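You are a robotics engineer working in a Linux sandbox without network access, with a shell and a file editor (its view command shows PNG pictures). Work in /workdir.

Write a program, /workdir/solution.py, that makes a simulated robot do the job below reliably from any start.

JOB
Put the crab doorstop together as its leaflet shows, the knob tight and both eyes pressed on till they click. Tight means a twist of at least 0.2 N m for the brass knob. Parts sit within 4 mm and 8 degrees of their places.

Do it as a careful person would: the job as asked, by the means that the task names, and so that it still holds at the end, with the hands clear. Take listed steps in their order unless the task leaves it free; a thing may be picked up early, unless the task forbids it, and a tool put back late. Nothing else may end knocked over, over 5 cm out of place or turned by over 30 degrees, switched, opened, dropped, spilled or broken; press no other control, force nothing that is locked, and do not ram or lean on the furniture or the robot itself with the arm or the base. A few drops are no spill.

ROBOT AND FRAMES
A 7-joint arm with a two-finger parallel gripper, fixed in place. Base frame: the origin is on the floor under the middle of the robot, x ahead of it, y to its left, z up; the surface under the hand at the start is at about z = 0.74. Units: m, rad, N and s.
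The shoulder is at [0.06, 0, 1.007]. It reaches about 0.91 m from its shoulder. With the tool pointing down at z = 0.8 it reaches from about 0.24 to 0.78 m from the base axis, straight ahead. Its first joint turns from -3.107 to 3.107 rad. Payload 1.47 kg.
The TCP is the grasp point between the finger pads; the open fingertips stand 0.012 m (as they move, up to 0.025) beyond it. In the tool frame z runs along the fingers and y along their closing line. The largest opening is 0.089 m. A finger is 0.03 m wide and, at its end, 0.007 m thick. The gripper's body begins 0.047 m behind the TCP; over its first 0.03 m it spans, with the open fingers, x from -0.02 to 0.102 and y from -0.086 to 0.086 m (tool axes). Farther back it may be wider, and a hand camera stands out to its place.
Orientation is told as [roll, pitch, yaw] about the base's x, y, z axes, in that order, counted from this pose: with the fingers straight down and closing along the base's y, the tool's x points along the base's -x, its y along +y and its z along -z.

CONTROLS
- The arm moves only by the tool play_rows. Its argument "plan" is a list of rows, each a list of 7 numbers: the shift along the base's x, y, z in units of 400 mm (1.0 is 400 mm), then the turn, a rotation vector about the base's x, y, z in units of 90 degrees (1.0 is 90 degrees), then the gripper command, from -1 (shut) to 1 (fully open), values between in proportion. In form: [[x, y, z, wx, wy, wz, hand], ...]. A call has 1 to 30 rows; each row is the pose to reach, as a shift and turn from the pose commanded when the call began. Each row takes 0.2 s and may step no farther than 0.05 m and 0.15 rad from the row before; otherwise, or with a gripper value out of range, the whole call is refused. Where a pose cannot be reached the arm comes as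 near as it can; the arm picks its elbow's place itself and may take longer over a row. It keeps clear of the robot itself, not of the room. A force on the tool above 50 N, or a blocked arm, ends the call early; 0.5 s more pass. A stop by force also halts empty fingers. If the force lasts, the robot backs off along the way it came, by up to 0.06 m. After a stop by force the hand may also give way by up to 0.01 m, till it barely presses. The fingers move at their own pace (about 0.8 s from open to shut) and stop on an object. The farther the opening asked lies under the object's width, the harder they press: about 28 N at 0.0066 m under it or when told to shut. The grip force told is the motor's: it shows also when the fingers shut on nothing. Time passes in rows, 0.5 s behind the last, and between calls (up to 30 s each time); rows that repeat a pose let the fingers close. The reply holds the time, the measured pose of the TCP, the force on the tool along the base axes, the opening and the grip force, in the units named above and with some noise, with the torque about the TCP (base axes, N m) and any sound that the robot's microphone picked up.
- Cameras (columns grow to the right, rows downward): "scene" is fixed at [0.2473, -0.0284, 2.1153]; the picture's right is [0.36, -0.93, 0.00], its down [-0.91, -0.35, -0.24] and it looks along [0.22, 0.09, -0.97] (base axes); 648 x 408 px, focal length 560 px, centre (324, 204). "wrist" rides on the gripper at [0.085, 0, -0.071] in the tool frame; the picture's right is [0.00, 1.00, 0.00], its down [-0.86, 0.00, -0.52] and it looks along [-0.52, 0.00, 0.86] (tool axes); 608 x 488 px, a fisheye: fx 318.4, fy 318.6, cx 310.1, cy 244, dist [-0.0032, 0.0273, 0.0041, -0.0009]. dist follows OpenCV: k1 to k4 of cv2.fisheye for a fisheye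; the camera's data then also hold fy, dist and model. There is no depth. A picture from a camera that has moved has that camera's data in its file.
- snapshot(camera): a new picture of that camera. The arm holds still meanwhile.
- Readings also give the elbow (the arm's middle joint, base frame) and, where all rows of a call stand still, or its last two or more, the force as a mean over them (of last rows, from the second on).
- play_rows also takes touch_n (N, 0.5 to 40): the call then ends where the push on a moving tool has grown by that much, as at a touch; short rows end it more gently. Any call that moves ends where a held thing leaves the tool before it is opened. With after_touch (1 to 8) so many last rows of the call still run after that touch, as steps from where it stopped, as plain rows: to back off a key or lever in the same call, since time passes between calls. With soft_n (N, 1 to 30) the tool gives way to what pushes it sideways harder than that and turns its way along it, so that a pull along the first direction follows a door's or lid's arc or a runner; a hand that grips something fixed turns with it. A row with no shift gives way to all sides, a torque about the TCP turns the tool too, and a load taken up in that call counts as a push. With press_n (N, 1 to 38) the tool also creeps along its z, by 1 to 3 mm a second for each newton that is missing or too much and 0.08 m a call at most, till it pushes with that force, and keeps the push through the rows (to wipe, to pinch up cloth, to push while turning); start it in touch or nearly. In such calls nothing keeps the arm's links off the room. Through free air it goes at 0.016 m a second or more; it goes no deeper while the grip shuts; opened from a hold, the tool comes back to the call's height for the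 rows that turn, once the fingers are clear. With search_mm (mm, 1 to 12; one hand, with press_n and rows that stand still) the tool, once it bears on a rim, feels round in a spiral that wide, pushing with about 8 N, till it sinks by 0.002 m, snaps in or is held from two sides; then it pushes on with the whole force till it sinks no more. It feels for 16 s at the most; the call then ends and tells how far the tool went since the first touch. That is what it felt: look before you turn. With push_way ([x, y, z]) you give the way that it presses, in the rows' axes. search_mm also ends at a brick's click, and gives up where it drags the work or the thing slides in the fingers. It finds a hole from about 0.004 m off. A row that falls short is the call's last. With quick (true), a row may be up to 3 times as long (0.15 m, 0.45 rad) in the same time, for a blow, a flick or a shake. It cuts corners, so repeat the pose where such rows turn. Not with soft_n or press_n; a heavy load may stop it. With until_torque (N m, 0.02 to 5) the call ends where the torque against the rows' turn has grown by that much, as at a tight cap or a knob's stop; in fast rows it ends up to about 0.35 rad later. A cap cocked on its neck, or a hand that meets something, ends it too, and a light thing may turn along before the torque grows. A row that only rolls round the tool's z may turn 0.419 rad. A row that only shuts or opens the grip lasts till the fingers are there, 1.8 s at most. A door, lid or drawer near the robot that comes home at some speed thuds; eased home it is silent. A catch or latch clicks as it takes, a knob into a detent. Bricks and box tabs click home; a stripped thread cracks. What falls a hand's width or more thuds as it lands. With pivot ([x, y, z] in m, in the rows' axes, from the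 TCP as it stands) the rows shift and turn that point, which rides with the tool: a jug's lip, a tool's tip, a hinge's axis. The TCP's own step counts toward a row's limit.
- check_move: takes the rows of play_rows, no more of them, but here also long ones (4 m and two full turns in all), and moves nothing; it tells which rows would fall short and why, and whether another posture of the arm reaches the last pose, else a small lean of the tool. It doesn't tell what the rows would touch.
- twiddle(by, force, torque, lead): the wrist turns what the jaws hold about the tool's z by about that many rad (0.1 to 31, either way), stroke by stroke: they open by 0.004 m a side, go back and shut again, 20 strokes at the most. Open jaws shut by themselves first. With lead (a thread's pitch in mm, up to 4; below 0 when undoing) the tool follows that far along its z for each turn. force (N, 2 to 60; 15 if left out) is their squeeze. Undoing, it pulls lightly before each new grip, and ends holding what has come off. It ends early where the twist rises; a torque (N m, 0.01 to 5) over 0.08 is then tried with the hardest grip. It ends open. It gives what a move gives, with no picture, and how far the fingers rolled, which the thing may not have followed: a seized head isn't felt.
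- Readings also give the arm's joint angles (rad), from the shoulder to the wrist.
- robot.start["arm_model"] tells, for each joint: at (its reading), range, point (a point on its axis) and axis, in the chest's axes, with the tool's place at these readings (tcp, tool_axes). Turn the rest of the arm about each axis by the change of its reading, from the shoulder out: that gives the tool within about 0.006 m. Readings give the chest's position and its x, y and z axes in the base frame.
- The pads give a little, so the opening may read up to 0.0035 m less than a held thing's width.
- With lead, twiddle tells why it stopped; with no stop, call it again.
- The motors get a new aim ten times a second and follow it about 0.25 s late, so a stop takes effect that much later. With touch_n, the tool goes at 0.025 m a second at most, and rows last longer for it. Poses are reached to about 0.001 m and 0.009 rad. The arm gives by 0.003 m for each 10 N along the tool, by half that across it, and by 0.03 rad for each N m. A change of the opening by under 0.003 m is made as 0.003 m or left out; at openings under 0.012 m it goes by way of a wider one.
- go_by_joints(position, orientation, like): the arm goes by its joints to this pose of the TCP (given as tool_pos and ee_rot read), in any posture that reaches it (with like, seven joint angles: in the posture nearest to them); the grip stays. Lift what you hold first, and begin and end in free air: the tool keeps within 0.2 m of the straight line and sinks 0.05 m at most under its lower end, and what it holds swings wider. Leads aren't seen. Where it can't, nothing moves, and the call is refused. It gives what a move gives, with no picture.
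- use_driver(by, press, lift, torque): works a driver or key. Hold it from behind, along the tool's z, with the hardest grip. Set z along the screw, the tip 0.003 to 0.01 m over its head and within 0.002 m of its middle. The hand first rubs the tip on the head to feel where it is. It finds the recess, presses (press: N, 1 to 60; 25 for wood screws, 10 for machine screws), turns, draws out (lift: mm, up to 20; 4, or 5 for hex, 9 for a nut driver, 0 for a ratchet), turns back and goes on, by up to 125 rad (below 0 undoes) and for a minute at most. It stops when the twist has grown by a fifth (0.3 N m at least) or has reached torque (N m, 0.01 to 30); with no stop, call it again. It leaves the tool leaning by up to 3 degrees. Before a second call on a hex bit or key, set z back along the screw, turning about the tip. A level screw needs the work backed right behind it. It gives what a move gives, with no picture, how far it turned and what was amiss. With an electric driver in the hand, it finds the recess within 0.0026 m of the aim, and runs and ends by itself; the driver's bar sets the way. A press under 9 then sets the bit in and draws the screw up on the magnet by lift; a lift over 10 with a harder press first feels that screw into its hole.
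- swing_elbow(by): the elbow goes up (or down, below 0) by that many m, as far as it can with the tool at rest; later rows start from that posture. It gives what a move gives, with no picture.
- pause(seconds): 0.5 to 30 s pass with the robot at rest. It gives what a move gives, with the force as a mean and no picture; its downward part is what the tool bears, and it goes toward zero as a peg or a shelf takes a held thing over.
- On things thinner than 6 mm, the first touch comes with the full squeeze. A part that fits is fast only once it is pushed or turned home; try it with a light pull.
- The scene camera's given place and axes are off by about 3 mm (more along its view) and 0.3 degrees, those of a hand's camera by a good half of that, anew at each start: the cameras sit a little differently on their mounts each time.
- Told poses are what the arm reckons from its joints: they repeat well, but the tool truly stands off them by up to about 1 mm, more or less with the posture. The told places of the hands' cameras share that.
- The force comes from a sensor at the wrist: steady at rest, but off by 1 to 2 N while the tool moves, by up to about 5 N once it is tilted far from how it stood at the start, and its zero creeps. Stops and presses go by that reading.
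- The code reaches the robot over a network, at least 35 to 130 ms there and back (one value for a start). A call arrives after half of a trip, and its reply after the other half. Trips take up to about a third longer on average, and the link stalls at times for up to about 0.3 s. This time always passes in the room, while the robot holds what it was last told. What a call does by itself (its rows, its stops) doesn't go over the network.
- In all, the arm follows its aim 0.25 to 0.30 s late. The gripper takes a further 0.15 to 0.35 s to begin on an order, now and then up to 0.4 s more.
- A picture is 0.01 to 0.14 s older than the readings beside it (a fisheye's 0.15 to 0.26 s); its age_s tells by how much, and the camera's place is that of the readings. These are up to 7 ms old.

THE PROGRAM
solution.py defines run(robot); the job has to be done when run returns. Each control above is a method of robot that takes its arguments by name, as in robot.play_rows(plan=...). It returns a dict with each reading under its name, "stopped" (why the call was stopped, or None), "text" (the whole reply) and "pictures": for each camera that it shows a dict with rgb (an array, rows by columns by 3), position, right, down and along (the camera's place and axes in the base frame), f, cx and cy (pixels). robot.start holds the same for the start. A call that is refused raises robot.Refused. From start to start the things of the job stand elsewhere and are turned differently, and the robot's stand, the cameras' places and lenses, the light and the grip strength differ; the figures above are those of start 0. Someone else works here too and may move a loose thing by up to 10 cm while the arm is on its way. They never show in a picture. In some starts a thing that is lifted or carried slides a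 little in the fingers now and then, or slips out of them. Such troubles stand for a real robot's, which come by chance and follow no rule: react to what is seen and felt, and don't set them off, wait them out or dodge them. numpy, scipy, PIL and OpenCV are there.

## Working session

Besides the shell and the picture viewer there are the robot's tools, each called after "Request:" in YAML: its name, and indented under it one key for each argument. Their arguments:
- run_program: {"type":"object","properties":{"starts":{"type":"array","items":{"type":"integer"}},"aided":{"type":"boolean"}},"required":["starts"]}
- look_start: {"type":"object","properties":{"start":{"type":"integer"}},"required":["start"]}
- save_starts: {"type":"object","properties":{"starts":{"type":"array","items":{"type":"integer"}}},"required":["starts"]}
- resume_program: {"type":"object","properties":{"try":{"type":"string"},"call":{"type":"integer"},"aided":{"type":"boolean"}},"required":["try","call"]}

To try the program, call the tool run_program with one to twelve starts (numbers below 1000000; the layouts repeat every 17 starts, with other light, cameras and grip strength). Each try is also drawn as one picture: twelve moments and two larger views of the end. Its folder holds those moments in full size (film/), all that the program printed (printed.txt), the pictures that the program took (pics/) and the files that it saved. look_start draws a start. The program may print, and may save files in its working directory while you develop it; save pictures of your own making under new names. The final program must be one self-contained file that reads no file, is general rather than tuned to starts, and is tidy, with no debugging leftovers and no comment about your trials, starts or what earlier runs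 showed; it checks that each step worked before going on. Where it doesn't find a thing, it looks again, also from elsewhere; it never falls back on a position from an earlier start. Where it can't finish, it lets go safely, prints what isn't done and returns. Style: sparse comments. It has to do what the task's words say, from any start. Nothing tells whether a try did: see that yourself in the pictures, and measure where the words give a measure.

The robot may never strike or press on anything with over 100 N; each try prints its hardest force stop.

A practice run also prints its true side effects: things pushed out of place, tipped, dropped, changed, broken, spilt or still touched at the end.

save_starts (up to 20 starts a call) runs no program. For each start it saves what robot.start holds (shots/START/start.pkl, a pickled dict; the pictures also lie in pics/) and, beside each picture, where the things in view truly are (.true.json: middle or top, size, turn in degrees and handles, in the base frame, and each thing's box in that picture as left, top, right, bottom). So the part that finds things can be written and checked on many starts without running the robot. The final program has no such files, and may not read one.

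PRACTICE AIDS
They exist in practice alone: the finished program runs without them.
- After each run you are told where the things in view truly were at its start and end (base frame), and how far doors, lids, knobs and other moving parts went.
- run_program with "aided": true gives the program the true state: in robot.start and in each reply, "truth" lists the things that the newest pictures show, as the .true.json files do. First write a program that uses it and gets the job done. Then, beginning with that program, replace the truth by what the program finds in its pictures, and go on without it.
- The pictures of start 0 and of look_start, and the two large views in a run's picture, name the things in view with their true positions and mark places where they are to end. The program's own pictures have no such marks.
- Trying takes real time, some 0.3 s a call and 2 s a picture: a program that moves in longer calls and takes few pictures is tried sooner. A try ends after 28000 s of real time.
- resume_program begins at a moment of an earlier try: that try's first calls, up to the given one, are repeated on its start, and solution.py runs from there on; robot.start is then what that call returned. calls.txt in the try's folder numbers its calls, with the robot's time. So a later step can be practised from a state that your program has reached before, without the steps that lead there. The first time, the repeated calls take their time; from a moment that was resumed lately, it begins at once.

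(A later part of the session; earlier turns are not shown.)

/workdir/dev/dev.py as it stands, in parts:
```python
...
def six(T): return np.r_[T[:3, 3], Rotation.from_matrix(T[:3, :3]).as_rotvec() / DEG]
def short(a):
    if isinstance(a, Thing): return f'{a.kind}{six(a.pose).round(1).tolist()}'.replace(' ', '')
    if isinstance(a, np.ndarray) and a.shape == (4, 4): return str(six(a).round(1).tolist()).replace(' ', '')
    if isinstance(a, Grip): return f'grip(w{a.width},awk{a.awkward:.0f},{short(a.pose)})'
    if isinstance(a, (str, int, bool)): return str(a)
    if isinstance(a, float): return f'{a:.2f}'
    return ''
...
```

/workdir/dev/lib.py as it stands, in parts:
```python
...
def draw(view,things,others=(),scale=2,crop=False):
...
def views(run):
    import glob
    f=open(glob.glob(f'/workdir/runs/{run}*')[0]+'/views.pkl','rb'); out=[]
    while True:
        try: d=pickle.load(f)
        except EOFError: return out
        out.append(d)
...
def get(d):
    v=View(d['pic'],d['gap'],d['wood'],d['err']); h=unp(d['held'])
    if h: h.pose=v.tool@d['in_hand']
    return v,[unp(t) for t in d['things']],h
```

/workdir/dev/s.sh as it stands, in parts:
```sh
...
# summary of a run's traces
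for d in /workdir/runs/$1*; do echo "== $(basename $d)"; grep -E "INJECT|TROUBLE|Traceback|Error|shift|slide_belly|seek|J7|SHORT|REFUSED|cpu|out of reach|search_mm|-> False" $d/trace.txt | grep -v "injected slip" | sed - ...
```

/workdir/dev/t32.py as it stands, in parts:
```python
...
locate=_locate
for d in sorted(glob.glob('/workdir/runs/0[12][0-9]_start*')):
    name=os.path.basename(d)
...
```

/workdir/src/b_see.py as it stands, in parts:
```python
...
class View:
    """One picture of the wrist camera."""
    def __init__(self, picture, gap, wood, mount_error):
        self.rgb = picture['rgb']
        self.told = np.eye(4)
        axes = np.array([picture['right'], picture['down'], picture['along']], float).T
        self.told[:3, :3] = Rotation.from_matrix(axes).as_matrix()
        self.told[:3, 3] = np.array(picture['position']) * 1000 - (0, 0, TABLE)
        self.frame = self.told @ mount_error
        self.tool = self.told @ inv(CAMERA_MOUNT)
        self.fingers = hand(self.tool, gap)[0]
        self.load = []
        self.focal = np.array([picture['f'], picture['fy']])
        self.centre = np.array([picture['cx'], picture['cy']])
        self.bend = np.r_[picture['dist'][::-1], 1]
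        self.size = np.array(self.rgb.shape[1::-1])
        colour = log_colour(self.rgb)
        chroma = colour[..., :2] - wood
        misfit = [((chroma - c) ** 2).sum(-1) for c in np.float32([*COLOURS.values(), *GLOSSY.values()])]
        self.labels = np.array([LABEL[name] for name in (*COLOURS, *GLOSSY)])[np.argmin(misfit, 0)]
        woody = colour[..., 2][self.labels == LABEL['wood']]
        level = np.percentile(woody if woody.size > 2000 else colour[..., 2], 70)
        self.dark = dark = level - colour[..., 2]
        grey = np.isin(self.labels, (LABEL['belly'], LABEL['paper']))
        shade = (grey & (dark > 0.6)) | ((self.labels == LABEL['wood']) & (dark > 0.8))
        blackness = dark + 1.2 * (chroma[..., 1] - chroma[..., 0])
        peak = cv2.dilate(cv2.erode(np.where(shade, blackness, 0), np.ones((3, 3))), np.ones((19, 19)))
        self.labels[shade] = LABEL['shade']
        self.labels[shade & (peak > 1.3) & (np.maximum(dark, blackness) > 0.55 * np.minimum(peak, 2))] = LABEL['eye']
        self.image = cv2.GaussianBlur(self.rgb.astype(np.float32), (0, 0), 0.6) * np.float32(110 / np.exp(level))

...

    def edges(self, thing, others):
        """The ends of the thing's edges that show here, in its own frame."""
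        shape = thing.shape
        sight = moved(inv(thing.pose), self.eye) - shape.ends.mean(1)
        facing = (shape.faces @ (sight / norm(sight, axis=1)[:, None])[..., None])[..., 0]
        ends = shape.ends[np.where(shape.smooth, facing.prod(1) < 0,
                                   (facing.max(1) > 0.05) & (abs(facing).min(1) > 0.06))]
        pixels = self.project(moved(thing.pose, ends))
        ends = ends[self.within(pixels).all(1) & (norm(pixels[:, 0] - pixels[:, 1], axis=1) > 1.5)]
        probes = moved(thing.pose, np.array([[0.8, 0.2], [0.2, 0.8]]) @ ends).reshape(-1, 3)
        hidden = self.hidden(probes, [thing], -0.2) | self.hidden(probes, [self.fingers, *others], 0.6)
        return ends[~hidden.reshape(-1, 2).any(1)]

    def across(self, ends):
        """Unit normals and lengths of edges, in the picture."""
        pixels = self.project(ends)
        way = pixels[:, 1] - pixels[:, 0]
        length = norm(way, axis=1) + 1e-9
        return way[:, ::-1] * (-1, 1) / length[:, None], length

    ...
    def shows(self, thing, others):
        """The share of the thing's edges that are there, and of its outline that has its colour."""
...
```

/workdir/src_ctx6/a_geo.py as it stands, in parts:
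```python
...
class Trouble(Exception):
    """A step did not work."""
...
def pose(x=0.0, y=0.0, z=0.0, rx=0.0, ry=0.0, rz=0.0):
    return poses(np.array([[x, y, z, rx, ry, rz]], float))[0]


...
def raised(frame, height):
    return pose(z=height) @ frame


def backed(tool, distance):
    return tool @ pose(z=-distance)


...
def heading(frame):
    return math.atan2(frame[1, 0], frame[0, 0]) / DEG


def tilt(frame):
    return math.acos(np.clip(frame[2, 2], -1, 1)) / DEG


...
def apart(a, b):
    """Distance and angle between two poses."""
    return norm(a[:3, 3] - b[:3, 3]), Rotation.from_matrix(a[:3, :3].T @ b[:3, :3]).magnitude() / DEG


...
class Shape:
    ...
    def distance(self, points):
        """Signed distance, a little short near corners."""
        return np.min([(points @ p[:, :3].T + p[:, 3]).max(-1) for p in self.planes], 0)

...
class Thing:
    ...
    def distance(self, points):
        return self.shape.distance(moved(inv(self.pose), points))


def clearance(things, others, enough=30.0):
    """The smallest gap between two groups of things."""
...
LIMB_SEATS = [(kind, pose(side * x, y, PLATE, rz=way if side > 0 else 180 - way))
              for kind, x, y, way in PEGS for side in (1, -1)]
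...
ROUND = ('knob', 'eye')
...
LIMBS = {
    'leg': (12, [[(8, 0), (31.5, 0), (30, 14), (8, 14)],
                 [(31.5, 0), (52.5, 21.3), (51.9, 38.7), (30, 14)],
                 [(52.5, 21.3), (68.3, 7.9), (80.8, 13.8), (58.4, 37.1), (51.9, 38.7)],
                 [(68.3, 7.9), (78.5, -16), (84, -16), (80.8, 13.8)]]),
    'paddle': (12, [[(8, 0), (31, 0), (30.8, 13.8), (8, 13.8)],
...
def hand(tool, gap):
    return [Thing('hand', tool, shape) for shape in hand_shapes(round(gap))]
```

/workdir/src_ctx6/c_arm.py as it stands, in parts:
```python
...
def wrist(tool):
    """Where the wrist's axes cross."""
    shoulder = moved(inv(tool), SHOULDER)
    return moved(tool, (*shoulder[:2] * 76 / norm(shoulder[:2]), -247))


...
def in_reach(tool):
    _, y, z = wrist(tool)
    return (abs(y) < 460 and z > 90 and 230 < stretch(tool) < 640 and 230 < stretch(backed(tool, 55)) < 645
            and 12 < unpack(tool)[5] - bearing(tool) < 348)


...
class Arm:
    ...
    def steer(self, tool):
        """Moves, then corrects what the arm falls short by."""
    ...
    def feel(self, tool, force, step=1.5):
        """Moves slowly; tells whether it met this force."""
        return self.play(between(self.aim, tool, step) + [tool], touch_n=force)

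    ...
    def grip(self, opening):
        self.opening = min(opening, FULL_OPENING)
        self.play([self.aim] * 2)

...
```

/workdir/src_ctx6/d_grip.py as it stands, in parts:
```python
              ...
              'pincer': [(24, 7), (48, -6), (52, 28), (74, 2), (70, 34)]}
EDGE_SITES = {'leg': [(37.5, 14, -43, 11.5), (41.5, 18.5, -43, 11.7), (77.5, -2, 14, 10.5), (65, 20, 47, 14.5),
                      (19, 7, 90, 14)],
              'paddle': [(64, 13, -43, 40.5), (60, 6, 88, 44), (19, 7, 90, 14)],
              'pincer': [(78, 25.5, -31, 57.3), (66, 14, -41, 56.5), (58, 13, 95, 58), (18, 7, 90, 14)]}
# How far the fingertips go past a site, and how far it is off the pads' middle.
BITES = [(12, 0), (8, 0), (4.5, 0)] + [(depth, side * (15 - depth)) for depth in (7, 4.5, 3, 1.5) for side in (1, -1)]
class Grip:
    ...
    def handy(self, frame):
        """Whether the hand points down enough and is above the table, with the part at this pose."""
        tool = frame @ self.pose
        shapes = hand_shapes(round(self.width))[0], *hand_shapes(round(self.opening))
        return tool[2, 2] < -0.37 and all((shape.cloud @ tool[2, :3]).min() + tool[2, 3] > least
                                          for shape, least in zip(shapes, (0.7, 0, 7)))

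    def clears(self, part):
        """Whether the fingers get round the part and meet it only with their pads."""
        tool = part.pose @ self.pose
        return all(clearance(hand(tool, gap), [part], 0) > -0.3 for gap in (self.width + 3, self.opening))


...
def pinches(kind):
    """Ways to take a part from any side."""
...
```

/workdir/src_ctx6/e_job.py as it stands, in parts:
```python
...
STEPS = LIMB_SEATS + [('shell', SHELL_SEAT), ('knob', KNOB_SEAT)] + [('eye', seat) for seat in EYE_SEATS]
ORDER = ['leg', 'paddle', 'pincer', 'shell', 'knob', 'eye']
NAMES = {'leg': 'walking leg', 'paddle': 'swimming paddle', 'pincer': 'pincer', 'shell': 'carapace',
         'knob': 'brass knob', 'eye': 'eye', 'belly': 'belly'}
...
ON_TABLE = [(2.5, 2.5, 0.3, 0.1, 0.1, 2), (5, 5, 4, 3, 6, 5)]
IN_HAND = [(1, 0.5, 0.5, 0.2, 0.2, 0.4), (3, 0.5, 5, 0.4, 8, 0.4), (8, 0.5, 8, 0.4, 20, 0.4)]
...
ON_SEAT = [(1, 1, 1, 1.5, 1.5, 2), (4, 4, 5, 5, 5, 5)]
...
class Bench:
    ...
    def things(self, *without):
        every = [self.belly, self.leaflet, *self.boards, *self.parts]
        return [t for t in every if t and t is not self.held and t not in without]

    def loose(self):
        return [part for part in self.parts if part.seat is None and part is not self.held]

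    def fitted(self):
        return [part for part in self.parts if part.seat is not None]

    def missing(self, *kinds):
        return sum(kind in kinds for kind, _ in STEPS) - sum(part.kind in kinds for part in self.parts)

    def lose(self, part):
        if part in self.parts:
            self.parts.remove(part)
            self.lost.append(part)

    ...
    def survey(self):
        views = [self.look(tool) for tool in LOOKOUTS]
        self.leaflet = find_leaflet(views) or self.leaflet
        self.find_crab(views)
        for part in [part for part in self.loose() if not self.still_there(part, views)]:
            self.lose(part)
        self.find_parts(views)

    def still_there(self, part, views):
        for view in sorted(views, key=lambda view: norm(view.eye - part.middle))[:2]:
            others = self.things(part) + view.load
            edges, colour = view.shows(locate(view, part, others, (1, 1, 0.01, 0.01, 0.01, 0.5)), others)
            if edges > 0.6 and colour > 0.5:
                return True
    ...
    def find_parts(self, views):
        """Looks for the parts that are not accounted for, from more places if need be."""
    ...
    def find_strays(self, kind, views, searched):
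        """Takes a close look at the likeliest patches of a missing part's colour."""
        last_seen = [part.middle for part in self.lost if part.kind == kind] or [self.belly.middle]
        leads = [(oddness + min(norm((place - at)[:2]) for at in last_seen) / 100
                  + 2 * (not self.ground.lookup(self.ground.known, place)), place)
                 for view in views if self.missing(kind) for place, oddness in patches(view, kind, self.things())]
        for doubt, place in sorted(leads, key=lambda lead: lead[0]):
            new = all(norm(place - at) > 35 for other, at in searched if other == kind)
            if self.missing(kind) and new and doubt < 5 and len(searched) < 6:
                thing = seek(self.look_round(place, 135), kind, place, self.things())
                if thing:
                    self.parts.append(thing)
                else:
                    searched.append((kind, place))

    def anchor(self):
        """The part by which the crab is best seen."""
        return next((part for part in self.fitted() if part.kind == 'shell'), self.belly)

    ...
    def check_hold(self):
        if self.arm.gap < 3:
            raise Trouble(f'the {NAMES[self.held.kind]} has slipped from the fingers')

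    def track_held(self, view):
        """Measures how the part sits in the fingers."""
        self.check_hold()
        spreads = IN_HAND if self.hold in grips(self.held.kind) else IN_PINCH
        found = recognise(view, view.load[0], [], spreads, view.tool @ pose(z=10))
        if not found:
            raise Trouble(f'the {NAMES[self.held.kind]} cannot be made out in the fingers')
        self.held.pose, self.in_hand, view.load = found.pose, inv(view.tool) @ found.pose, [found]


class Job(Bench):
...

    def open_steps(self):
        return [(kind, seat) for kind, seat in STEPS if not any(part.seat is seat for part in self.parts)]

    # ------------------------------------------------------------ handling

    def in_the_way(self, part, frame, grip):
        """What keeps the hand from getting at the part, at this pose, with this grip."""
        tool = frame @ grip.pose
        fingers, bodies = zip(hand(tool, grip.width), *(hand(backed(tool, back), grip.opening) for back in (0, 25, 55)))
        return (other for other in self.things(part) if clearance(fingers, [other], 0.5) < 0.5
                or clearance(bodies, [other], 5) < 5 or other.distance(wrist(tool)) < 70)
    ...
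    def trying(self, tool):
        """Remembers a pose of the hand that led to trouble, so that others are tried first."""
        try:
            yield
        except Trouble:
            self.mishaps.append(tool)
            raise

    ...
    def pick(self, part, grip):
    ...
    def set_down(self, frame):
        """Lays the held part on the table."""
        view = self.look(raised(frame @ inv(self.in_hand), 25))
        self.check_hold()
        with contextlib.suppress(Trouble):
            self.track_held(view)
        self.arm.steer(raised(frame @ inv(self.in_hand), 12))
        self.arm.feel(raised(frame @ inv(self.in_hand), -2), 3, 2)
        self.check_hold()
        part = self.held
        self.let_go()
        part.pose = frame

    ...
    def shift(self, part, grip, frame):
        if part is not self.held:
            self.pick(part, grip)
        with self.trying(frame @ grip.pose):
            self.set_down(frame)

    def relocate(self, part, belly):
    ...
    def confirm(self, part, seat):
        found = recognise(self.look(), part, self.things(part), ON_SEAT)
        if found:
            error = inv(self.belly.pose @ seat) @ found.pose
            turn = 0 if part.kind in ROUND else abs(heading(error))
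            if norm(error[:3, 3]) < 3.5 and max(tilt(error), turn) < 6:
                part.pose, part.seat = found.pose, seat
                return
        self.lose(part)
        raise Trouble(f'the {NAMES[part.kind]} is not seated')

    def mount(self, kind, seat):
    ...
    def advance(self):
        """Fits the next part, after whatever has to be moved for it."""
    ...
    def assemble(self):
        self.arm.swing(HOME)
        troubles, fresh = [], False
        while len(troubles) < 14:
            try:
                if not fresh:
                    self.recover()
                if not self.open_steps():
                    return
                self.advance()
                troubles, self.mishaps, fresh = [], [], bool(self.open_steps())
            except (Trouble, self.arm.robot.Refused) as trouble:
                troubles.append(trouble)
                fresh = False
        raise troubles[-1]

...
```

```bash
cd /workdir/dev; cat > t33.py <<'E'
exec(open("lib.py").read())
import glob,os
locate=_locate
R=[]
for d in sorted(glob.glob('/workdir/runs/0[12][0-9]_start*')):
    name=os.path.basename(d)
    if not name.startswith(('013','017','020')): continue
    V=views(name); n=0
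    for k,dd in enumerate(V):
        p=np.array(dd['pic']['position'])*1000
        if abs(p[0]-586)<5 and abs(p[1]-40)<5 and abs(p[2]-740-335)<6:
            v,T,h=get(dd); F=[t for t in T if t.seat is not None]
            if not F: continue
            n+=1
            if n>6 and k<len(V)-3: continue
            load=[h] if h else []
            for t in F:
                O=[o for o in T if o is not t]+load
                a=v.shows(t,O)
                f=locate(v,t,O,(1,1,0.5,1,1,2)); b=v.shows(f,O)
                R.append((name,k,t.kind,any(x.kind=='shell' for x in F),*np.round(a,2),*np.round(b,2),len(v.edges(f,O)),*np.round(apart(f.pose,t.pose),1)))
pickle.dump(R,open('/tmp/R.pkl','wb'))
for kind in ORDER:
  for sh in (0,1):
    A=np.array([r[4:] for r in R if r[2]==kind and r[3]==sh],float)
    if len(A): print(kind,sh,len(A),'pct 2/10/50', [np.percentile(A[:,j],(2,10,50)).round(2).tolist() for j in range(5)], np.percentile(A[:,5],(50,98)),np.percentile(A[:,6],(50,98)))
for r in R:
    if r[6]<0.6 or r[7]<0.4: print(*r)
E
time python t33.py | cut -c1-220 | head -70
```

```text
leg 0 260 pct 2/10/50 [[0.41, 0.61, 0.78], [0.59, 0.8, 0.91], [0.72, 0.77, 0.85], [0.62, 0.84, 0.93], [68.18, 70.0, 77.0]] [0.8 1.7] [0.9  2.84]
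leg 1 84 pct 2/10/50 [[0.13, 0.19, 0.7], [0.73, 0.78, 0.86], [0.74, 0.77, 0.89], [0.8, 0.83, 0.9], [41.0, 43.0, 52.0]] [1.   2.27] [0.9  4.27]
paddle 0 24 pct 2/10/50 [[0.69, 0.74, 0.8], [0.95, 0.96, 0.98], [0.8, 0.81, 0.84], [0.97, 0.98, 0.98], [53.18, 71.0, 71.0]] [0.6  1.11] [0.8  1.15]
paddle 1 28 pct 2/10/50 [[0.18, 0.32, 0.79], [0.87, 0.94, 0.98], [0.79, 0.84, 0.9], [0.94, 0.96, 0.99], [16.0, 39.0, 39.0]] [0.8  1.78] [0.75 1.77]
pincer 0 9 pct 2/10/50 [[0.47, 0.58, 0.73], [0.85, 0.87, 0.94], [0.82, 0.83, 0.84], [0.89, 0.91, 0.91], [98.0, 98.0, 101.0]] [1.   1.57] [0.7  1.28]
pincer 1 28 pct 2/10/50 [[0.2, 0.21, 0.66], [0.76, 0.78, 0.9], [0.82, 0.85, 0.9], [0.86, 0.88, 0.94], [76.0, 76.0, 80.0]] [1.4  2.34] [0.9  1.53]
shell 1 14 pct 2/10/50 [[0.67, 0.7, 0.82], [0.92, 0.92, 0.98], [0.8, 0.81, 0.84], [0.92, 0.93, 0.97], [145.26, 146.0, 154.5]] [0.55 1.15] [0.4  0.87]
knob 1 10 pct 2/10/50 [[0.62, 0.7, 0.81], [0.91, 0.93, 0.98], [0.78, 0.82, 0.88], [0.91, 0.93, 0.98], [52.0, 52.0, 52.0]] [0.8  1.23] [0.6  0.96]
eye 1 16 pct 2/10/50 [[0.66, 0.7, 0.87], [0.69, 0.7, 0.82], [0.77, 0.79, 0.92], [0.7, 0.72, 0.81], [20.0, 21.0, 28.0]] [0.4 0.7] [0.25 0.6 ]
020_start14 54 leg False 0.45 0.5 0.44 0.5 79 1.1 1.3
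020_start14 72 leg False 0.4 0.37 0.53 0.37 81 2.2 3.0
020_start14 81 leg False 0.42 0.37 0.47 0.37 81 1.9 4.7
real	0m49.650s
user	0m48.791s
sys	0m0.851s
```

```bash
cd /workdir/dev; cat > t34.py <<'E'
exec(open("lib.py").read())
import glob,os,re,inspect
locate=_locate
src=open('/workdir/src/b_see.py').read()
a=src.index('    def edges(self'); b=src.index('    def across(self')
import textwrap
new=textwrap.dedent(src[a:b]).replace('(abs(facing).min(1) > 0.06)','(abs(facing - 0.02).min(1) > 0.04)')
ns={}; exec(new,globals(),ns); E0=View.edges; E1=ns['edges']
R={}
for name in ['020_start%d'%k for k in (9,10,12,13,14,15,16)]:
    V=views(name); tr=open(f'/workdir/runs/{name}/trace.txt').read()
    seen=set()
    for m in re.finditer(r'v(\d+) (grasp|confirm|track_held) (leg|paddle|pincer)\[([^\]]*)\]',tr):
        k=int(m[1]); 
        if (k,m[2]) in seen or k>70: continue
        seen.add((k,m[2]))
        v,T,h=get(V[k]); P=pose(*map(float,m[4].split(',')))
        if m[2]=='track_held': t=h; O=[]; sp=IN_HAND[0]; ab=v.tool@pose(z=10)
        else:
            t=min([x for x in T if x.kind==m[3]],key=lambda x:apart(x.pose,P)[0]); O=[o for o in T if o is not t]; sp=ON_TABLE[0] if m[2]=='grasp' else ON_SEAT[0]; ab=None
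        out=[]
        for E in (E0,E1):
            View.edges=E; f=locate(v,t,O,sp,ab); out.append((f,v.shows(f,O)[0],len(v.edges(f,O))))
        d=six(inv(out[0][0].pose)@out[1][0].pose)
        R.setdefault((m[2],m[3]),[]).append([out[0][1],out[1][1],out[0][2],out[1][2],*d])
        if out[1][1]<0.7 or out[0][1]<0.7: print(name,k,m[2],m[3],np.array(R[(m[2],m[3])][-1]))
for k,A in R.items():
    A=np.array(A); print(k,len(A),'med',np.median(A,0),'sd',A[:,4:].std(0))
E
time python t34.py | cut -c1-220 | head -70
```

```text
020_start9 12 track_held leg [ 0.32  0.3  28.   30.    0.08 -0.   -0.03  0.   -0.   -0.01]
020_start9 29 track_held leg [ 0.27  0.4  30.   42.    0.08 -0.96 -0.37 -0.07 -0.11  0.68]
020_start9 38 track_held leg [ 0.4  0.4 84.  84.   0.   0.  -0.  -0.   0.  -0. ]
020_start13 20 track_held leg [ 0.32  0.25 28.   32.   -2.76  0.53  0.05 -0.01 -0.1  -0.07]
020_start13 47 track_held leg [ 0.63  0.63 65.   65.    0.01  0.01  0.    0.02  0.02  0.01]
020_start14 36 grasp leg [ 0.    0.73  3.   22.   -1.28 -0.05  0.19  0.18  0.04  1.24]
020_start14 43 grasp leg [ 0.    0.94  4.   33.   -0.06 -0.23 -0.06  0.05 -0.01  0.24]
020_start16 16 track_held leg [ 0.67  0.67 85.   85.    0.    0.   -0.   -0.   -0.   -0.  ]
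('grasp', 'leg') 74 med [ 0.94  0.98 16.   47.    0.06  0.   -0.13  0.   -0.   -0.01] sd [0.16 0.11 0.11 0.05 0.06 0.42]
('track_held', 'leg') 63 med [ 0.9   0.89 30.   32.    0.01 -0.   -0.01  0.   -0.   -0.  ] sd [0.36 0.15 0.08 0.03 0.04 0.12]
('confirm', 'leg') 37 med [ 0.96  0.94 18.   47.    0.1  -0.03 -0.16 -0.09  0.06 -0.04] sd [0.27 0.12 0.51 0.46 0.53 0.27]
('grasp', 'paddle') 17 med [ 0.9   0.95 20.   52.    0.06 -0.01 -0.12 -0.   -0.01  0.01] sd [0.07 0.05 0.16 0.05 0.2  0.24]
('track_held', 'paddle') 15 med [ 0.82  0.82 34.   38.   -0.03 -0.01  0.04 -0.    0.01  0.  ] sd [0.04 0.03 0.17 0.01 0.17 0.09]
('confirm', 'paddle') 5 med [ 0.88  0.92 23.   52.    0.54 -0.03 -0.46  0.04 -0.33 -0.  ] sd [0.42 0.09 0.48 0.37 0.99 0.23]
('grasp', 'pincer') 4 med [ 0.79  0.94 17.   59.    0.13  0.17 -0.32 -0.   -0.01  0.29] sd [0.02 0.08 0.06 0.01 0.   0.34]
('track_held', 'pincer') 4 med [ 0.82  0.82 36.   36.5   0.01  0.   -0.02 -0.    0.01 -0.05] sd [0.08 0.01 0.16 0.02 0.02 0.08]
('confirm', 'pincer') 4 med [ 0.88  0.94 23.   56.    0.66  0.02 -1.32  0.05 -0.12 -0.21] sd [0.24 0.14 0.86 0.37 0.78 0.15]
real	0m46.355s
user	0m45.490s
sys	0m0.652s
```

```bash
cd /workdir/dev; sed -i 's/(facing.max(1) > 0.05) \& (abs(facing).min(1) > 0.06))\]/(facing.max(1) > 0.05) \& (abs(facing - 0.02).min(1) > 0.04))]/' ../src/b_see.py; grep -n "facing - 0.02" ../src/b_see.py; grep -nE "seek|TROUBLE|INJECT" ../runs/020_start15/trace.txt | cut -c1-150 | head -12; cat dry.py | head -40
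```

```text
109:                                   (facing.max(1) > 0.05) & (abs(facing - 0.02).min(1) > 0.04))]
50:[ 91   155]   INJECT drop leg[718.0,-37.6,100.7,-0.1,-0.1,-95.7]
52:[ 93   159]   TROUBLE the arm stopped: injected slip
60:[117   196]   seek leg [731.69 -46.17  15.  ] v 19 leg[730.3,13.6,24.8,-50.6,76.2,-79.8] [82.18  0.89  0.88  0.82]
exec(open("lib.py").read()); exec(open("truthjob.py").read())
say=lambda *a: None
class Dry(Job):
    log=[]
    def pick(self,part,grip): self.held,self.hold,self.in_hand=part,grip,inv(grip.pose); self.t0=180-tilt(part.pose@grip.pose); self.p0=part.pose
    def set_down(self,frame):
        g=self.hold; self.log.append(f'[{self.held.kind} t{tilt(self.p0):.0f}->{tilt(frame):.0f} to({frame[0,3]:.0f},{frame[1,3]:.0f},{heading(frame):.0f}) w{g.width} a{g.awkward:.0f} hand{self.t0:.0f}/{180-tilt(frame@g.pose):.0f}]'); self.held.pose=frame; self.held=None
    def slide_belly(self,frame): self.log.append(f'[slide {(frame-self.belly.pose)[:2,3]}]'); self.put_crab(frame@inv(self.belly.pose))
    def mount(self,kind,seat):
        self.log.append(f'{kind[:2]}{self.hold.awkward or ""}'); self.held.pose=self.belly.pose@seat; self.held.seat=seat; self.held=None
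def ground(known=None,foreign=()):
    g=Ground([],[]); g.known=np.ones_like(g.known) if known is None else known
    for t in foreign:
        c=np.array(t['centre'][:2])*1000; g.known[norm(Ground.SPOTS[...,:2]-c,axis=-1)<max(t['size'][:2])*500]=0
    return g
def drive(j,steps=99):
    j.__class__=Dry; j.log=[]; t=time.time()
    try:
        while j.open_steps() and steps: j.advance(); steps-=1
    except Trouble as e: j.log.append(f'TROUBLE {e}')
    return ' '.join(j.log)+f' {time.time()-t:.0f}s'
if __name__=='__main__':
  if sys.argv[1]=='lay':
    for s in map(int,sys.argv[2:]):
        j=truthjob(s); j.ground=ground(None,j.foreign); print(s,drive(j),flush=True)
  else:
    for run in sys.argv[1:]:
        out,known=pickle.load(open(f'/tmp/{run}.pkl','rb'))
        for kind,P,things,strays in out:
            j=Job(R); j.ground=ground(known); j.__class__=Dry; j.log=[]
            for k,T in things:
                t=Thing(k,T)
                if k=='belly': j.belly=t
                elif k=='leaflet': j.leaflet=t
                elif k=='board': j.boards.append(t)
                else: j.parts.append(t)
            p=rested(Thing(kind,P)); j.parts.append(p); t0=time.time()
            try:
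                for _ in range(4):
                    j.relocate(p,j.belly.pose)
```

```bash
cd /workdir/dev; cat > t35.py <<'E'
exec(open("lib.py").read())
V=views('020_start15')
v,T,h=get(V[-1]); print([short(t) for t in T if t.kind in('leg','belly')])
p=[t for t in T if t.kind=='leg' and tilt(t.pose)>60][0]
ims=[draw(get(V[k])[0],[p],[],1) for k in (19,20,21)]
cv2.imwrite('/tmp/a.png',np.hstack(ims))
import collections
C=collections.Counter()
for g in pinches('leg'):
    tool=p.pose@g.pose
    if not g.handy(p.pose): C['unhandy']+=1; continue
    if not in_reach(tool): C['reach']+=1; continue
    if not g.clears(p): C['self']+=1; continue
    fingers, bodies = zip(hand(tool, g.width), *(hand(backed(tool, back), g.opening) for back in (0, 25, 55)))
    bad=tuple(sorted(o.kind+('F' if clearance(fingers,[o],.5)<.5 else 'B' if clearance(bodies,[o],5)<5 else 'W') for o in T if o is not p and (clearance(fingers,[o],.5)<.5 or clearance(bodies,[o],5)<5 or o.distance(wrist(tool))<70)))
    C[(g.width,bad)]+=1
for k,n in C.most_common(25): print(k,n)
E
python t35.py
```

```text
['belly[719.0,39.6,0.2,-0.0,-0.0,-90.0]', 'leg[695.7,98.8,15.7,0.4,-0.4,114.9]', 'leg[695.9,-19.7,16.6,0.4,-0.5,-115.2]', 'leg[610.5,-262.2,22.0,0.0,-0.0,150.0]', 'leg[719.9,106.7,15.6,-0.5,-0.3,87.7]', 'leg[646.0,343.2,22.0,-0.0,0.0,177.7]', 'leg[730.3,13.6,24.8,-50.6,76.2,-79.8]']
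unhandy 11549
self 942
reach 510
(14, ('bellyF',)) 99
(10.5, ('legF',)) 29
(14, ('bellyF', 'legB')) 24
(10.5, ('legF', 'pincerW')) 11
(14, ('bellyF', 'legF')) 10
(11.7, ('bellyF',)) 7
(14, ('bellyF', 'legF', 'legW', 'pincerW')) 4
(11.5, ('bellyF',)) 3
(11.7, ('bellyF', 'legF')) 3
(14.5, ('bellyF', 'legF', 'pincerB')) 2
(14.5, ('legF',)) 2
(11.5, ('bellyF', 'legB')) 1
(11.7, ('bellyF', 'legB')) 1
(14.5, ('bellyF', 'legF')) 1
(14.5, ('legF', 'pincerB')) 1
(14.5, ('legB',)) 1
```

View /tmp/a.png

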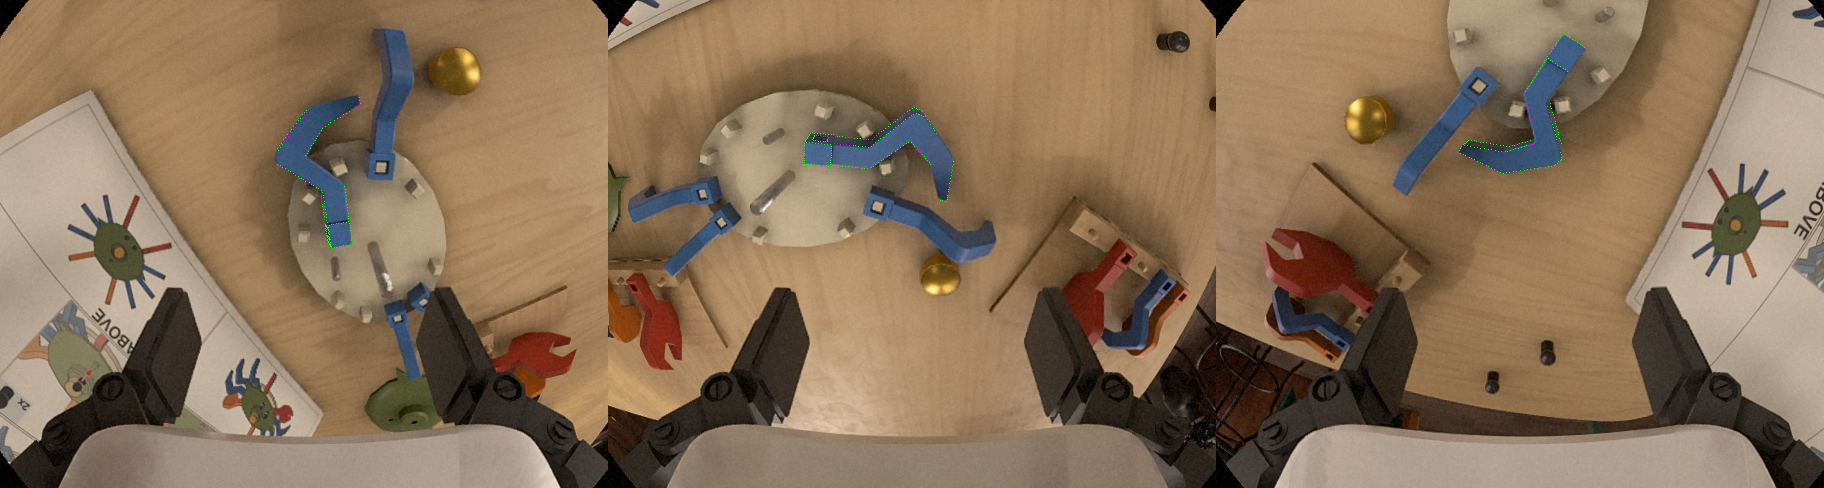

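```bash
cd /workdir/runs; for d in 0*; do [ -f $d/trace.txt ] && grep -nE "TROUBLE.*(slipped|left|leaves|slid)" $d/trace.txt | grep -v injected | while IFS=: read n rest; do echo "$d $(sed -n "$((n-4)),$((n-1))p" $d/trace.txt | grep -oE "(mount|lower|set_down|pick|play_rows \{[^}]*\} z [0-9.]+|INJECT) ?[a-z]*" | tr '\n' ',' | cut -c1-90) | $(echo $rest | cut -c1-100) | $(sed -n "$n,$((n+40))p" $d/trace.txt | grep -m1 -oE "seek.*" | sed -E 's/\.[0-9]+//g' | cut -c1-70)"; done; done | sed -E 's/ +/ /g' | head -40
```

```text
012_start0 pick leg,play_rows {'touch_n': 6} z 45.8 ,lower ,play_rows {} z 126.3 , | [ 62 107] TROUBLE the arm stopped: stopped in row 5: the held thing left the tool; the commanded pos | 
012_start0 pick leg,play_rows {'touch_n': 6} z 46.9 ,lower ,play_rows {} z 125.1 , | [ 97 157] TROUBLE the arm stopped: stopped in row 8: the held thing left the tool; the commanded pos | 
012_start1 play_rows {} z 202.1 , | [289 662] TROUBLE the arm stopped: stopped in row 15: the held thing left the tool; the commanded po | 
014_start7 play_rows {'touch_n': 5} z 58.2 ,mount pincer,lower ,play_rows {} z 124.8 , | [191 313] TROUBLE the arm stopped: stopped in row 4: the held thing left the tool; the commanded pos | seek pincer [ 543 -151 15. ] v 34 pincer[585,-179,44,-30,9,144] [24
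014_start7 play_rows {'touch_n': 8} z 149.8 ,play_rows {} z 230.2 , | [413 811] TROUBLE the arm stopped: stopped in row 7: the held thing left the tool; the commanded pos | seek eye [521 -55 15. ] v 68 eye[525,-66,5,26,-104,-116] [84. 1. 1
017_start4 play_rows {'touch_n': 6} z 25.7 ,play_rows {'touch_n': 10} z 37.7 ,set_down ,play_rows {} | [288 489] TROUBLE the arm stopped: stopped in row 19: the held thing left the tool; the commanded po | seek paddle [ 584 -253 15. ] v 49 paddle[547,-254,40,91,28,-11] [95
017_start4 play_rows {'touch_n': 6} z 25.3 ,play_rows {'touch_n': 10} z 37.5 ,set_down ,play_rows {} | [343 595] TROUBLE the arm stopped: stopped in row 7: the held thing left the tool; the commanded pos | seek paddle [ 642 -308 15. ] v 58 paddle[618,-352,8,79,49,47] [90.
017_start4 play_rows {'touch_n': 5} z 39.8 ,mount eye,lower ,play_rows {} z 125.0 , | [571 1147] TROUBLE the arm stopped: stopped in row 8: the held thing left the tool; the commanded po | seek eye [ 692 -138 15. ] v 93 eye[693,-124,5,84,1,1] [84. 0 0 
017_start8 play_rows {'touch_n': 10} z 58.5 ,mount leg,lower ,play_rows {} z 125.9 , | [137 227] TROUBLE the arm stopped: stopped in row 5: the held thing left the tool; the commanded pos | seek leg [619 268 15. ] v 28 leg[654,270,30,9,-10,-176] [9 0 0 0]
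017_start8 play_rows {'touch_n': 8} z 149.2 ,play_rows {} z 229.7 , | [758 1390] TROUBLE the arm stopped: stopped in row 8: the held thing left the tool; the commanded po | seek pincer [ 481. -283 15. ] v 174 pincer[531,-273,8,0,126,-126]
017_start8 play_rows {'touch_n': 6} z 24.7 ,play_rows {'touch_n': 10} z 37.1 ,set_down ,play_rows {} | [1021 1906] TROUBLE the arm stopped: stopped in row 19: the held thing left the tool; the commanded | seek pincer [592 65 15. ] v 241 pincer[611,8,8,50,91,90] [90. 0 
017_start8 play_rows {'touch_n': 10} z 52.4 ,mount pincer,lower ,play_rows {} z 124.3 , | [1169 2185] TROUBLE the arm stopped: stopped in row 7: the held thing left the tool; the commanded p | seek pincer [581 18 15. ] v 276 pincer[635,13,8,-20,-117,117] [90. 
020_start10 play_rows {'touch_n': 6} z 52.6 ,play_rows {'touch_n': 10} z 62.4 , | [135 235] TROUBLE the walking leg has slipped from the fingers | seek leg [ 661 -118 15. ] v 28 leg[676,-74,14,-72,116,-79] [116 
020_start12 play_rows {'touch_n': 10} z 38.6 ,set_down ,play_rows {} z 124.6 , | [370 676] TROUBLE the arm stopped: stopped in row 4: the held thing left the tool; the commanded pos | seek paddle [543 33 15. ] v 65 paddle[516,72,8,85,-35,-37] [90. 
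020_start12 play_rows {'touch_n': 10} z 38.3 ,set_down ,play_rows {} z 125.4 , | [404 735] TROUBLE the arm stopped: stopped in row 4: the held thing left the tool; the commanded pos | seek paddle [540 38 15. ] v 72 paddle[519,72,8,84,-39,-41] [90. 
020_start12 play_rows {'touch_n': 10} z 37.9 ,set_down ,play_rows {} z 52.0 , | [484 865] TROUBLE the arm stopped: stopped in row 7: the held thing left the tool; the commanded pos | seek paddle [545 47 15. ] v 85 paddle[510,73,8,87,-24,-26] [90. 
020_start13 play_rows {'touch_n': 10} z 57.9 ,mount leg,lower ,play_rows {} z 125.7 , | [377 638] TROUBLE the arm stopped: stopped in row 9: the held thing left the tool; the commanded pos | seek leg [592 354 15. ] v 72 leg[627,362,2,-19,-5,-148] [14 0 0 0
020_start16 play_rows {'touch_n': 5} z 38.7 ,mount eye,lower ,play_rows {} z 125.0 , | [491 980] TROUBLE the arm stopped: stopped in row 7: the held thing left the tool; the commanded pos | seek eye [ 573 -149 15. ] v 79 eye[564,-147,5,64,66,73] [84. 0 
```

```bash
cd /workdir; grep -E "paddle|TROUBLE|shut on|INJECT" runs/020_start12/trace.txt | grep -v "found" | sed -E 's/\.[0-9]+([],])/\1/g; s/ +/ /g; s/the arm stopped: stopped in//; s/; the comm.*//' | awk -F'[][ ]+' '$2>300 && $2<560' | grep -vE "^\[[0-9 ]+\] (pick|lose)" | cut -c1-170 | head -60
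```

```text
[307 555] v52 grasp paddle[584,36,2,19,-6,144] d [-0.42 -0.24 0. 0. 0. 0] shows [0.9 0] 20
[312 563] shut on 12.0
[313 564] mount paddle [-33,40,16,0,0,120]
[314 568] INJECT drop paddle[708,49,99,2,3,62]
[316 572] TROUBLE the arm stopped: injected slip
[340 613] seek paddle [737.99 82.39 15. ] v 56 paddle[696,42,24,89,29,42] [91.52 0.87 0.9 0]
[340 613] shift paddle[696,42,24,89,29,42] grip(w44,awk34,[72,18,5,2,-126,126]) [534,86,8,85,-34,-36]
[344 628] v59 grasp paddle[696,42,24,89,29,42] d [ 0.07 -0.16 -0.2 0.01 0.02 0] shows [0.95 0] 43
[349 637] shut on 44.9
[354 650] v60 track_held paddle[534,86,35,86,-32,-36] d [ 0.13 0.37 -0.03 -0.02 1.12 -0] shows [0.81 0] 47
[360 658] shift paddle[534,86,8,85,-34,-36] grip(w40,awk36,[70,19,20,-97,-120,72]) [507,64,2,-2,-15,-14]
[363 665] v61 grasp paddle[535,86,8,85,-34,-36] d [ 0.74 0.6 0.13 0.04 0.01 -0] shows [0.87 1. ] 79
[368 673] shut on 42.4
[370 676] TROUBLE  row 4: the held thing left the tool
[394 717] seek paddle [543.78 33.61 15. ] v 65 paddle[516,72,8,85,-35,-37] [90. 0.95 0.96 0]
[394 717] shift paddle[516,72,8,85,-35,-37] grip(w14,awk21,[19,18,7,0,-127,127]) [537,77,8,76,-58,-60]
[397 724] v68 grasp paddle[516,72,7,85,-35,-37] d [ 0.19 -0.17 -0.28 -0. 0.03 -0] shows [1. 1.] 26
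[402 732] shut on 15.6
[404 735] TROUBLE  row 4: the held thing left the tool
[428 779] seek paddle [540.95 38.96 15. ] v 72 paddle[519,72,8,84,-39,-41] [90. 0.89 0.98 0]
[428 779] shift paddle[519,72,8,84,-39,-41] grip(w14,awk21,[19,18,7,0,-127,127]) [522,88,8,84,-39,-41]
[431 786] v75 grasp paddle[518,72,7,84,-38,-40] d [-0.17 -0.63 -0.25 -0. 0.03 0] shows [0.96 0] 26
[434 792] shut on 15.6
[438 797] v76 track_held paddle[521,86,31,83,-38,-40] d [-0.8 -0.33 0.88 0.72 0. -1] shows [0.96 0] 25
[442 804] shift paddle[522,88,8,84,-39,-41] grip(w14,awk21,[19,18,7,0,-127,127]) [522,88,8,84,-39,-41]
[445 807] v77 grasp paddle[522,88,7,84,-38,-40] d [ 0. -0.02 -0.25 -0. 0.02 0] shows [1. 1.] 25
[448 813] shut on 15.1
[452 818] v78 track_held paddle[522,86,31,83,-38,-40] d [-0.53 -0.32 1.04 0.92 -0.48 -1] shows [0.93 0] 27
[456 825] shift paddle[522,88,8,84,-39,-41] grip(w14,awk21,[19,18,7,0,-127,127]) [522,88,8,84,-39,-41]
[459 829] v79 grasp paddle[522,88,8,84,-39,-41] d [ 0.11 0.1 -0.24 -0. 0.01 0] shows [1. 1.] 25
[464 836] shut on 15.1
[468 842] v80 track_held paddle[521,87,31,83,-37,-41] d [-0.52 -0.3 0.73 1.12 0.11 -0] shows [1. 0] 25
[474 850] shift paddle[522,88,8,84,-39,-41] grip(w14,awk21,[19,18,7,0,-127,127]) [522,88,8,84,-39,-41]
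[477 854] v81 grasp paddle[521,88,7,84,-38,-40] d [-0.24 -0.49 -0.31 -0. 0.03 1] shows [1. 1.] 25
[482 861] shut on 15.6
[484 865] TROUBLE  row 7: the held thing left the tool
[506 905] seek paddle [545.58 47.53 15. ] v 85 paddle[510,73,8,87,-24,-26] [90. 0.9 0.88 0]
[506 905] shift paddle[510,73,8,87,-24,-26] grip(w40,awk36,[70,19,20,-97,-120,72]) [495,58,2,-4,-15,-32]
[509 914] v88 grasp paddle[511,74,8,87,-24,-26] d [ 0.34 0.41 -0.02 0.04 -0. -0] shows [0.87 1. ] 79
[514 922] shut on 42.4
[518 930] v89 track_held paddle[495,58,27,-4,-15,-31] d [ 1.3 -0.53 -0.39 -0.57 -0.21 -0.5 ] shows [0.86 0] 72
[527 945] v90 grasp paddle[494,57,1,-4,-15,-32] d [-0.37 -0.92 -0.17 0. -0.02 -0] shows [0.92 1. ] 25
[532 954] shut on 12.0
[533 955] mount paddle [-33,40,16,0,0,120]
[538 968] v91 track_held paddle[760,71,45,0,0,29] d [-0.8 0.05 -0.44 0.01 0.01 -0. ] shows [0.82 0] 34
[547 983] v92 track_held paddle[759,71,42,0,0,29] d [-0.12 -0.02 0.27 -0.04 0.07 0] shows [0.76 0.8 ] 34
[556 997] v93 track_held paddle[759,72,42,0,0,29] d [-0.02 -0.04 -0.42 -0.02 0.09 0] shows [0.85 0] 34
```

```bash
cd /workdir; python - <<'E'
s=open('src/e_job.py').read()
def rep(a,b):
    global s
    assert s.count(a)==1,(s.count(a),a)
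    s=s.replace(a,b)
rep("""        for part in [part for part in self.loose() if not self.still_there(part, views)]:
            self.lose(part)
        self.find_parts(views)

    def still_there(self, part, views):
        for view in sorted(views, key=lambda view: norm(view.eye - part.middle))[:2]:
            others = self.things(part) + view.load
            edges, colour = view.shows(locate(view, part, others, (1, 1, 0.01, 0.01, 0.01, 0.5)), others)
""","""        self.strike_off(self.loose(), views)
        self.find_parts(views)
        if self.anchor() is self.belly and self.strike_off(self.fitted(), views):
            self.find_parts(views)

    def strike_off(self, parts, views):
        \"\"\"Forgets those of the parts that are no longer in their places; tells whether there were any.\"\"\"
        gone = [part for part in parts if not self.still_there(part, views)]
        for part in gone:
            self.lose(part)
        return bool(gone)

    def still_there(self, part, views):
        for view in sorted(views, key=lambda view: norm(view.eye - part.middle))[:2]:
            others = self.things(part) + view.load
            edges, colour = view.shows(locate(view, part, others, (1, 1, 0.5, 1, 1, 1.5)), others)
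""")
rep("""                if thing:
                    self.parts.append(thing)
""","""                if thing:
                    thing.seat = next((seat for k, seat in self.open_steps()
                                       if k == kind and k in LIMBS and self.sits(thing, seat)), None)
                    self.parts.append(thing)
""")
rep("""    def open_steps(self):
        return [(kind, seat) for kind, seat in STEPS if not any(part.seat is seat for part in self.parts)]

    # ----""","""    # ----""")
rep("""    def missing(self, *kinds):
""","""    def open_steps(self):
        return [(kind, seat) for kind, seat in STEPS if not any(part.seat is seat for part in self.parts)]

    def sits(self, part, seat):
        error = inv(self.belly.pose @ seat) @ part.pose
        turn = 0 if part.kind in ROUND else abs(heading(error))
        return norm(error[:3, 3]) < 3.5 and max(tilt(error), turn) < 6

    def missing(self, *kinds):
""")
rep("""        if found:
            error = inv(self.belly.pose @ seat) @ found.pose
            turn = 0 if part.kind in ROUND else abs(heading(error))
            if norm(error[:3, 3]) < 3.5 and max(tilt(error), turn) < 6:
                part.pose, part.seat = found.pose, seat
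                return
        self.lose(part)
        raise Trouble(f'the {NAMES[part.kind]} is not seated')
""","""        if not (found and self.sits(found, seat)):
            self.lose(part)
            raise Trouble(f'the {NAMES[part.kind]} is not seated')
        part.pose, part.seat = found.pose, seat
""")
rep("""raised(frame @ inv(self.in_hand), 25))
        with contextlib.suppress(Trouble):
            self.track_held(view)
        self.arm.steer(raised(frame @ inv(self.in_hand), 12))
        self.arm.feel(raised(frame @ inv(self.in_hand), -2), 3, 2)
""","""raised(frame @ inv(self.in_hand), 35))
        with contextlib.suppress(Trouble):
            self.track_held(view)
            self.arm.steer(raised(frame @ inv(self.in_hand), 12))
        self.arm.feel(raised(frame @ inv(self.in_hand), -2), 3, 2)
""")
rep("""        if part is not self.held:
            self.pick(part, grip)
        with self.trying(frame @ grip.pose):
            self.set_down(frame)
""","""        tangled = part is not self.held and clearance([part], [self.belly, *self.fitted()]) < 5
        if part is not self.held:
            self.pick(part, grip)
        with self.trying(frame @ grip.pose):
            self.set_down(frame)
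        self.mishaps = []
        if tangled or self.missing(*ORDER):
            self.survey()
""")
rep("""                self.advance()
                troubles, self.mishaps, fresh = [], [], bool(self.open_steps())
""","""                self.advance()
                troubles, self.mishaps = [], []
                # All is looked over before the carapace hides the hubs, and at the end.
                fresh = len(self.fitted()) not in (len(LIMB_SEATS), len(STEPS))
""")
open('src/e_job.py','w').write(s)
s=open('src/d_grip.py').read()
rep("""EDGE_SITES = {'leg': [(37.5, 14, -43, 11.5), (41.5, 18.5, -43, 11.7), (77.5, -2, 14, 10.5), (65, 20, 47, 14.5),
                      (19, 7, 90, 14)],
              'paddle': [(64, 13, -43, 40.5), (60, 6, 88, 44), (19, 7, 90, 14)],
              'pincer': [(78, 25.5, -31, 57.3), (66, 14, -41, 56.5), (58, 13, 95, 58), (18, 7, 90, 14)]}
""","""HUB_SITES = [(x, 7, 90, 14) for x in (0, 9, 18.5)]
EDGE_SITES = {'leg': [(37.5, 14, -43, 11.5), (41.5, 18.5, -43, 11.7), (77.5, -2, 14, 10.5), (65, 20, 47, 14.5),
                      (59.5, 25.5, 47, 14.5), *HUB_SITES],
              'paddle': [(64, 13, -43, 40.5), (60, 6, 88, 44), *HUB_SITES],
              'pincer': [(78, 25.5, -31, 57.3), (66, 14, -41, 56.5), (58, 13, 95, 58), *HUB_SITES]}
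""")
open('src/d_grip.py','w').write(s)
E
cd dev; python t35.py | sed -n 2,12p
```

```text
unhandy 11549
self 942
reach 510
(14, ('bellyF',)) 99
(10.5, ('legF',)) 29
(14, ('bellyF', 'legB')) 24
(10.5, ('legF', 'pincerW')) 11
(14, ('bellyF', 'legF')) 10
(11.7, ('bellyF',)) 7
(14, ('bellyF', 'legF', 'legW', 'pincerW')) 4
(11.5, ('bellyF',)) 3Traceback (most recent call last):
  File "<stdin>", line 66, in <module>
  File "<stdin>", line 4, in rep
AssertionError: (0, 'raised(frame @ inv(self.in_hand), 25))\n        with contextlib.suppress(Trouble):\n            self.track_held(view)\n        self.arm.steer(raised(frame @ inv(self.in_hand), 12))\n        self.arm.feel(raised(frame @ inv(self.in_hand), -2), 3, 2)\n')
```

```bash
cd /workdir; grep -n -A9 "def set_down" src/e_job.py
```

```text
327:    def set_down(self, frame):
328-        """Lays the held part on the table."""
329-        view = self.look(raised(frame @ inv(self.in_hand), 25))
330-        self.check_hold()
331-        with contextlib.suppress(Trouble):
332-            self.track_held(view)
333-        self.arm.steer(raised(frame @ inv(self.in_hand), 12))
334-        self.arm.feel(raised(frame @ inv(self.in_hand), -2), 3, 2)
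335-        self.check_hold()
336-        part = self.held
```

```bash
cd /workdir; cat > dev/ed.py <<'E'
class Ed:
    def __init__(s,f): s.f='/workdir/src/'+f; s.s=open(s.f).read()
    def __call__(s,a,b):
        assert s.s.count(a)==1,(s.s.count(a),a)
        s.s=s.s.replace(a,b); open(s.f,'w').write(s.s)
E
python - <<'E'
exec(open('dev/ed.py').read())
rep=Ed('e_job.py')
rep("""        for part in [part for part in self.loose() if not self.still_there(part, views)]:
            self.lose(part)
        self.find_parts(views)

    def still_there(self, part, views):
        for view in sorted(views, key=lambda view: norm(view.eye - part.middle))[:2]:
            others = self.things(part) + view.load
            edges, colour = view.shows(locate(view, part, others, (1, 1, 0.01, 0.01, 0.01, 0.5)), others)
""","""        self.strike_off(self.loose(), views)
        self.find_parts(views)
        if self.anchor() is self.belly and self.strike_off(self.fitted(), views):
            self.find_parts(views)

    def strike_off(self, parts, views):
        \"\"\"Forgets those of the parts that are no longer in their places; tells whether there were any.\"\"\"
        gone = [part for part in parts if not self.still_there(part, views)]
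        for part in gone:
            self.lose(part)
        return bool(gone)

    def still_there(self, part, views):
        for view in sorted(views, key=lambda view: norm(view.eye - part.middle))[:2]:
            others = self.things(part) + view.load
            edges, colour = view.shows(locate(view, part, others, (1, 1, 0.5, 1, 1, 1.5)), others)
""")
rep("""                if thing:
                    self.parts.append(thing)
""","""                if thing:
                    thing.seat = next((seat for k, seat in self.open_steps()
                                       if k == kind and k in LIMBS and self.sits(thing, seat)), None)
                    self.parts.append(thing)
""")
rep("""    def open_steps(self):
        return [(kind, seat) for kind, seat in STEPS if not any(part.seat is seat for part in self.parts)]

    # ----""","""    # ----""")
rep("""    def missing(self, *kinds):
""","""    def open_steps(self):
        return [(kind, seat) for kind, seat in STEPS if not any(part.seat is seat for part in self.parts)]

    def sits(self, part, seat):
        error = inv(self.belly.pose @ seat) @ part.pose
        turn = 0 if part.kind in ROUND else abs(heading(error))
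        return norm(error[:3, 3]) < 3.5 and max(tilt(error), turn) < 6

    def missing(self, *kinds):
""")
rep("""        if found:
            error = inv(self.belly.pose @ seat) @ found.pose
            turn = 0 if part.kind in ROUND else abs(heading(error))
            if norm(error[:3, 3]) < 3.5 and max(tilt(error), turn) < 6:
                part.pose, part.seat = found.pose, seat
                return
        self.lose(part)
        raise Trouble(f'the {NAMES[part.kind]} is not seated')
""","""        if not (found and self.sits(found, seat)):
            self.lose(part)
            raise Trouble(f'the {NAMES[part.kind]} is not seated')
        part.pose, part.seat = found.pose, seat
""")
rep("""raised(frame @ inv(self.in_hand), 25))
        self.check_hold()
        with contextlib.suppress(Trouble):
            self.track_held(view)
        self.arm.steer(raised(frame @ inv(self.in_hand), 12))
""","""raised(frame @ inv(self.in_hand), 35))
        self.check_hold()
        with contextlib.suppress(Trouble):
            self.track_held(view)
            self.arm.steer(raised(frame @ inv(self.in_hand), 12))
""")
rep("""        if part is not self.held:
            self.pick(part, grip)
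        with self.trying(frame @ grip.pose):
            self.set_down(frame)
""","""        tangled = part is not self.held and clearance([part], [self.belly, *self.fitted()]) < 5
        if part is not self.held:
            self.pick(part, grip)
        with self.trying(frame @ grip.pose):
            self.set_down(frame)
        self.mishaps = []
        if tangled or self.missing(*ORDER):
            self.survey()
""")
rep("""                self.advance()
                troubles, self.mishaps, fresh = [], [], bool(self.open_steps())
""","""                self.advance()
                troubles, self.mishaps = [], []
                # All is looked over before the carapace hides the hubs, and at the end.
                fresh = len(self.fitted()) not in (len(LIMB_SEATS), len(STEPS))
""")
rep=Ed('d_grip.py')
rep("""EDGE_SITES = {'leg': [(37.5, 14, -43, 11.5), (41.5, 18.5, -43, 11.7), (77.5, -2, 14, 10.5), (65, 20, 47, 14.5),
                      (19, 7, 90, 14)],
              'paddle': [(64, 13, -43, 40.5), (60, 6, 88, 44), (19, 7, 90, 14)],
              'pincer': [(78, 25.5, -31, 57.3), (66, 14, -41, 56.5), (58, 13, 95, 58), (18, 7, 90, 14)]}
""","""HUB_SITES = [(x, 7, 90, 14) for x in (0, 9, 18.5)]
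EDGE_SITES = {'leg': [(37.5, 14, -43, 11.5), (41.5, 18.5, -43, 11.7), (77.5, -2, 14, 10.5), (65, 20, 47, 14.5),
                      (59.5, 25.5, 47, 14.5), *HUB_SITES],
              'paddle': [(64, 13, -43, 40.5), (60, 6, 88, 44), *HUB_SITES],
              'pincer': [(78, 25.5, -31, 57.3), (66, 14, -41, 56.5), (58, 13, 95, 58), *HUB_SITES]}
""")
E
cd dev; python t35.py | sed -n 2,16p
```

```text
unhandy 14396
self 1255
reach 779
(14, ('bellyF',)) 486
(14, ('bellyF', 'legB')) 101
(14, ('bellyF', 'legF')) 34
(10.5, ('legF',)) 29
(14, ('bellyF', 'legF', 'legW', 'pincerW')) 16
(14, ()) 14
(10.5, ('legF', 'pincerW')) 11
(14, ('legB',)) 10
(11.7, ('bellyF',)) 7
(11.5, ('bellyF',)) 3
(11.7, ('bellyF', 'legF')) 3
(14, ('bellyF', 'legB', 'legW', 'pincerW')) 3
```

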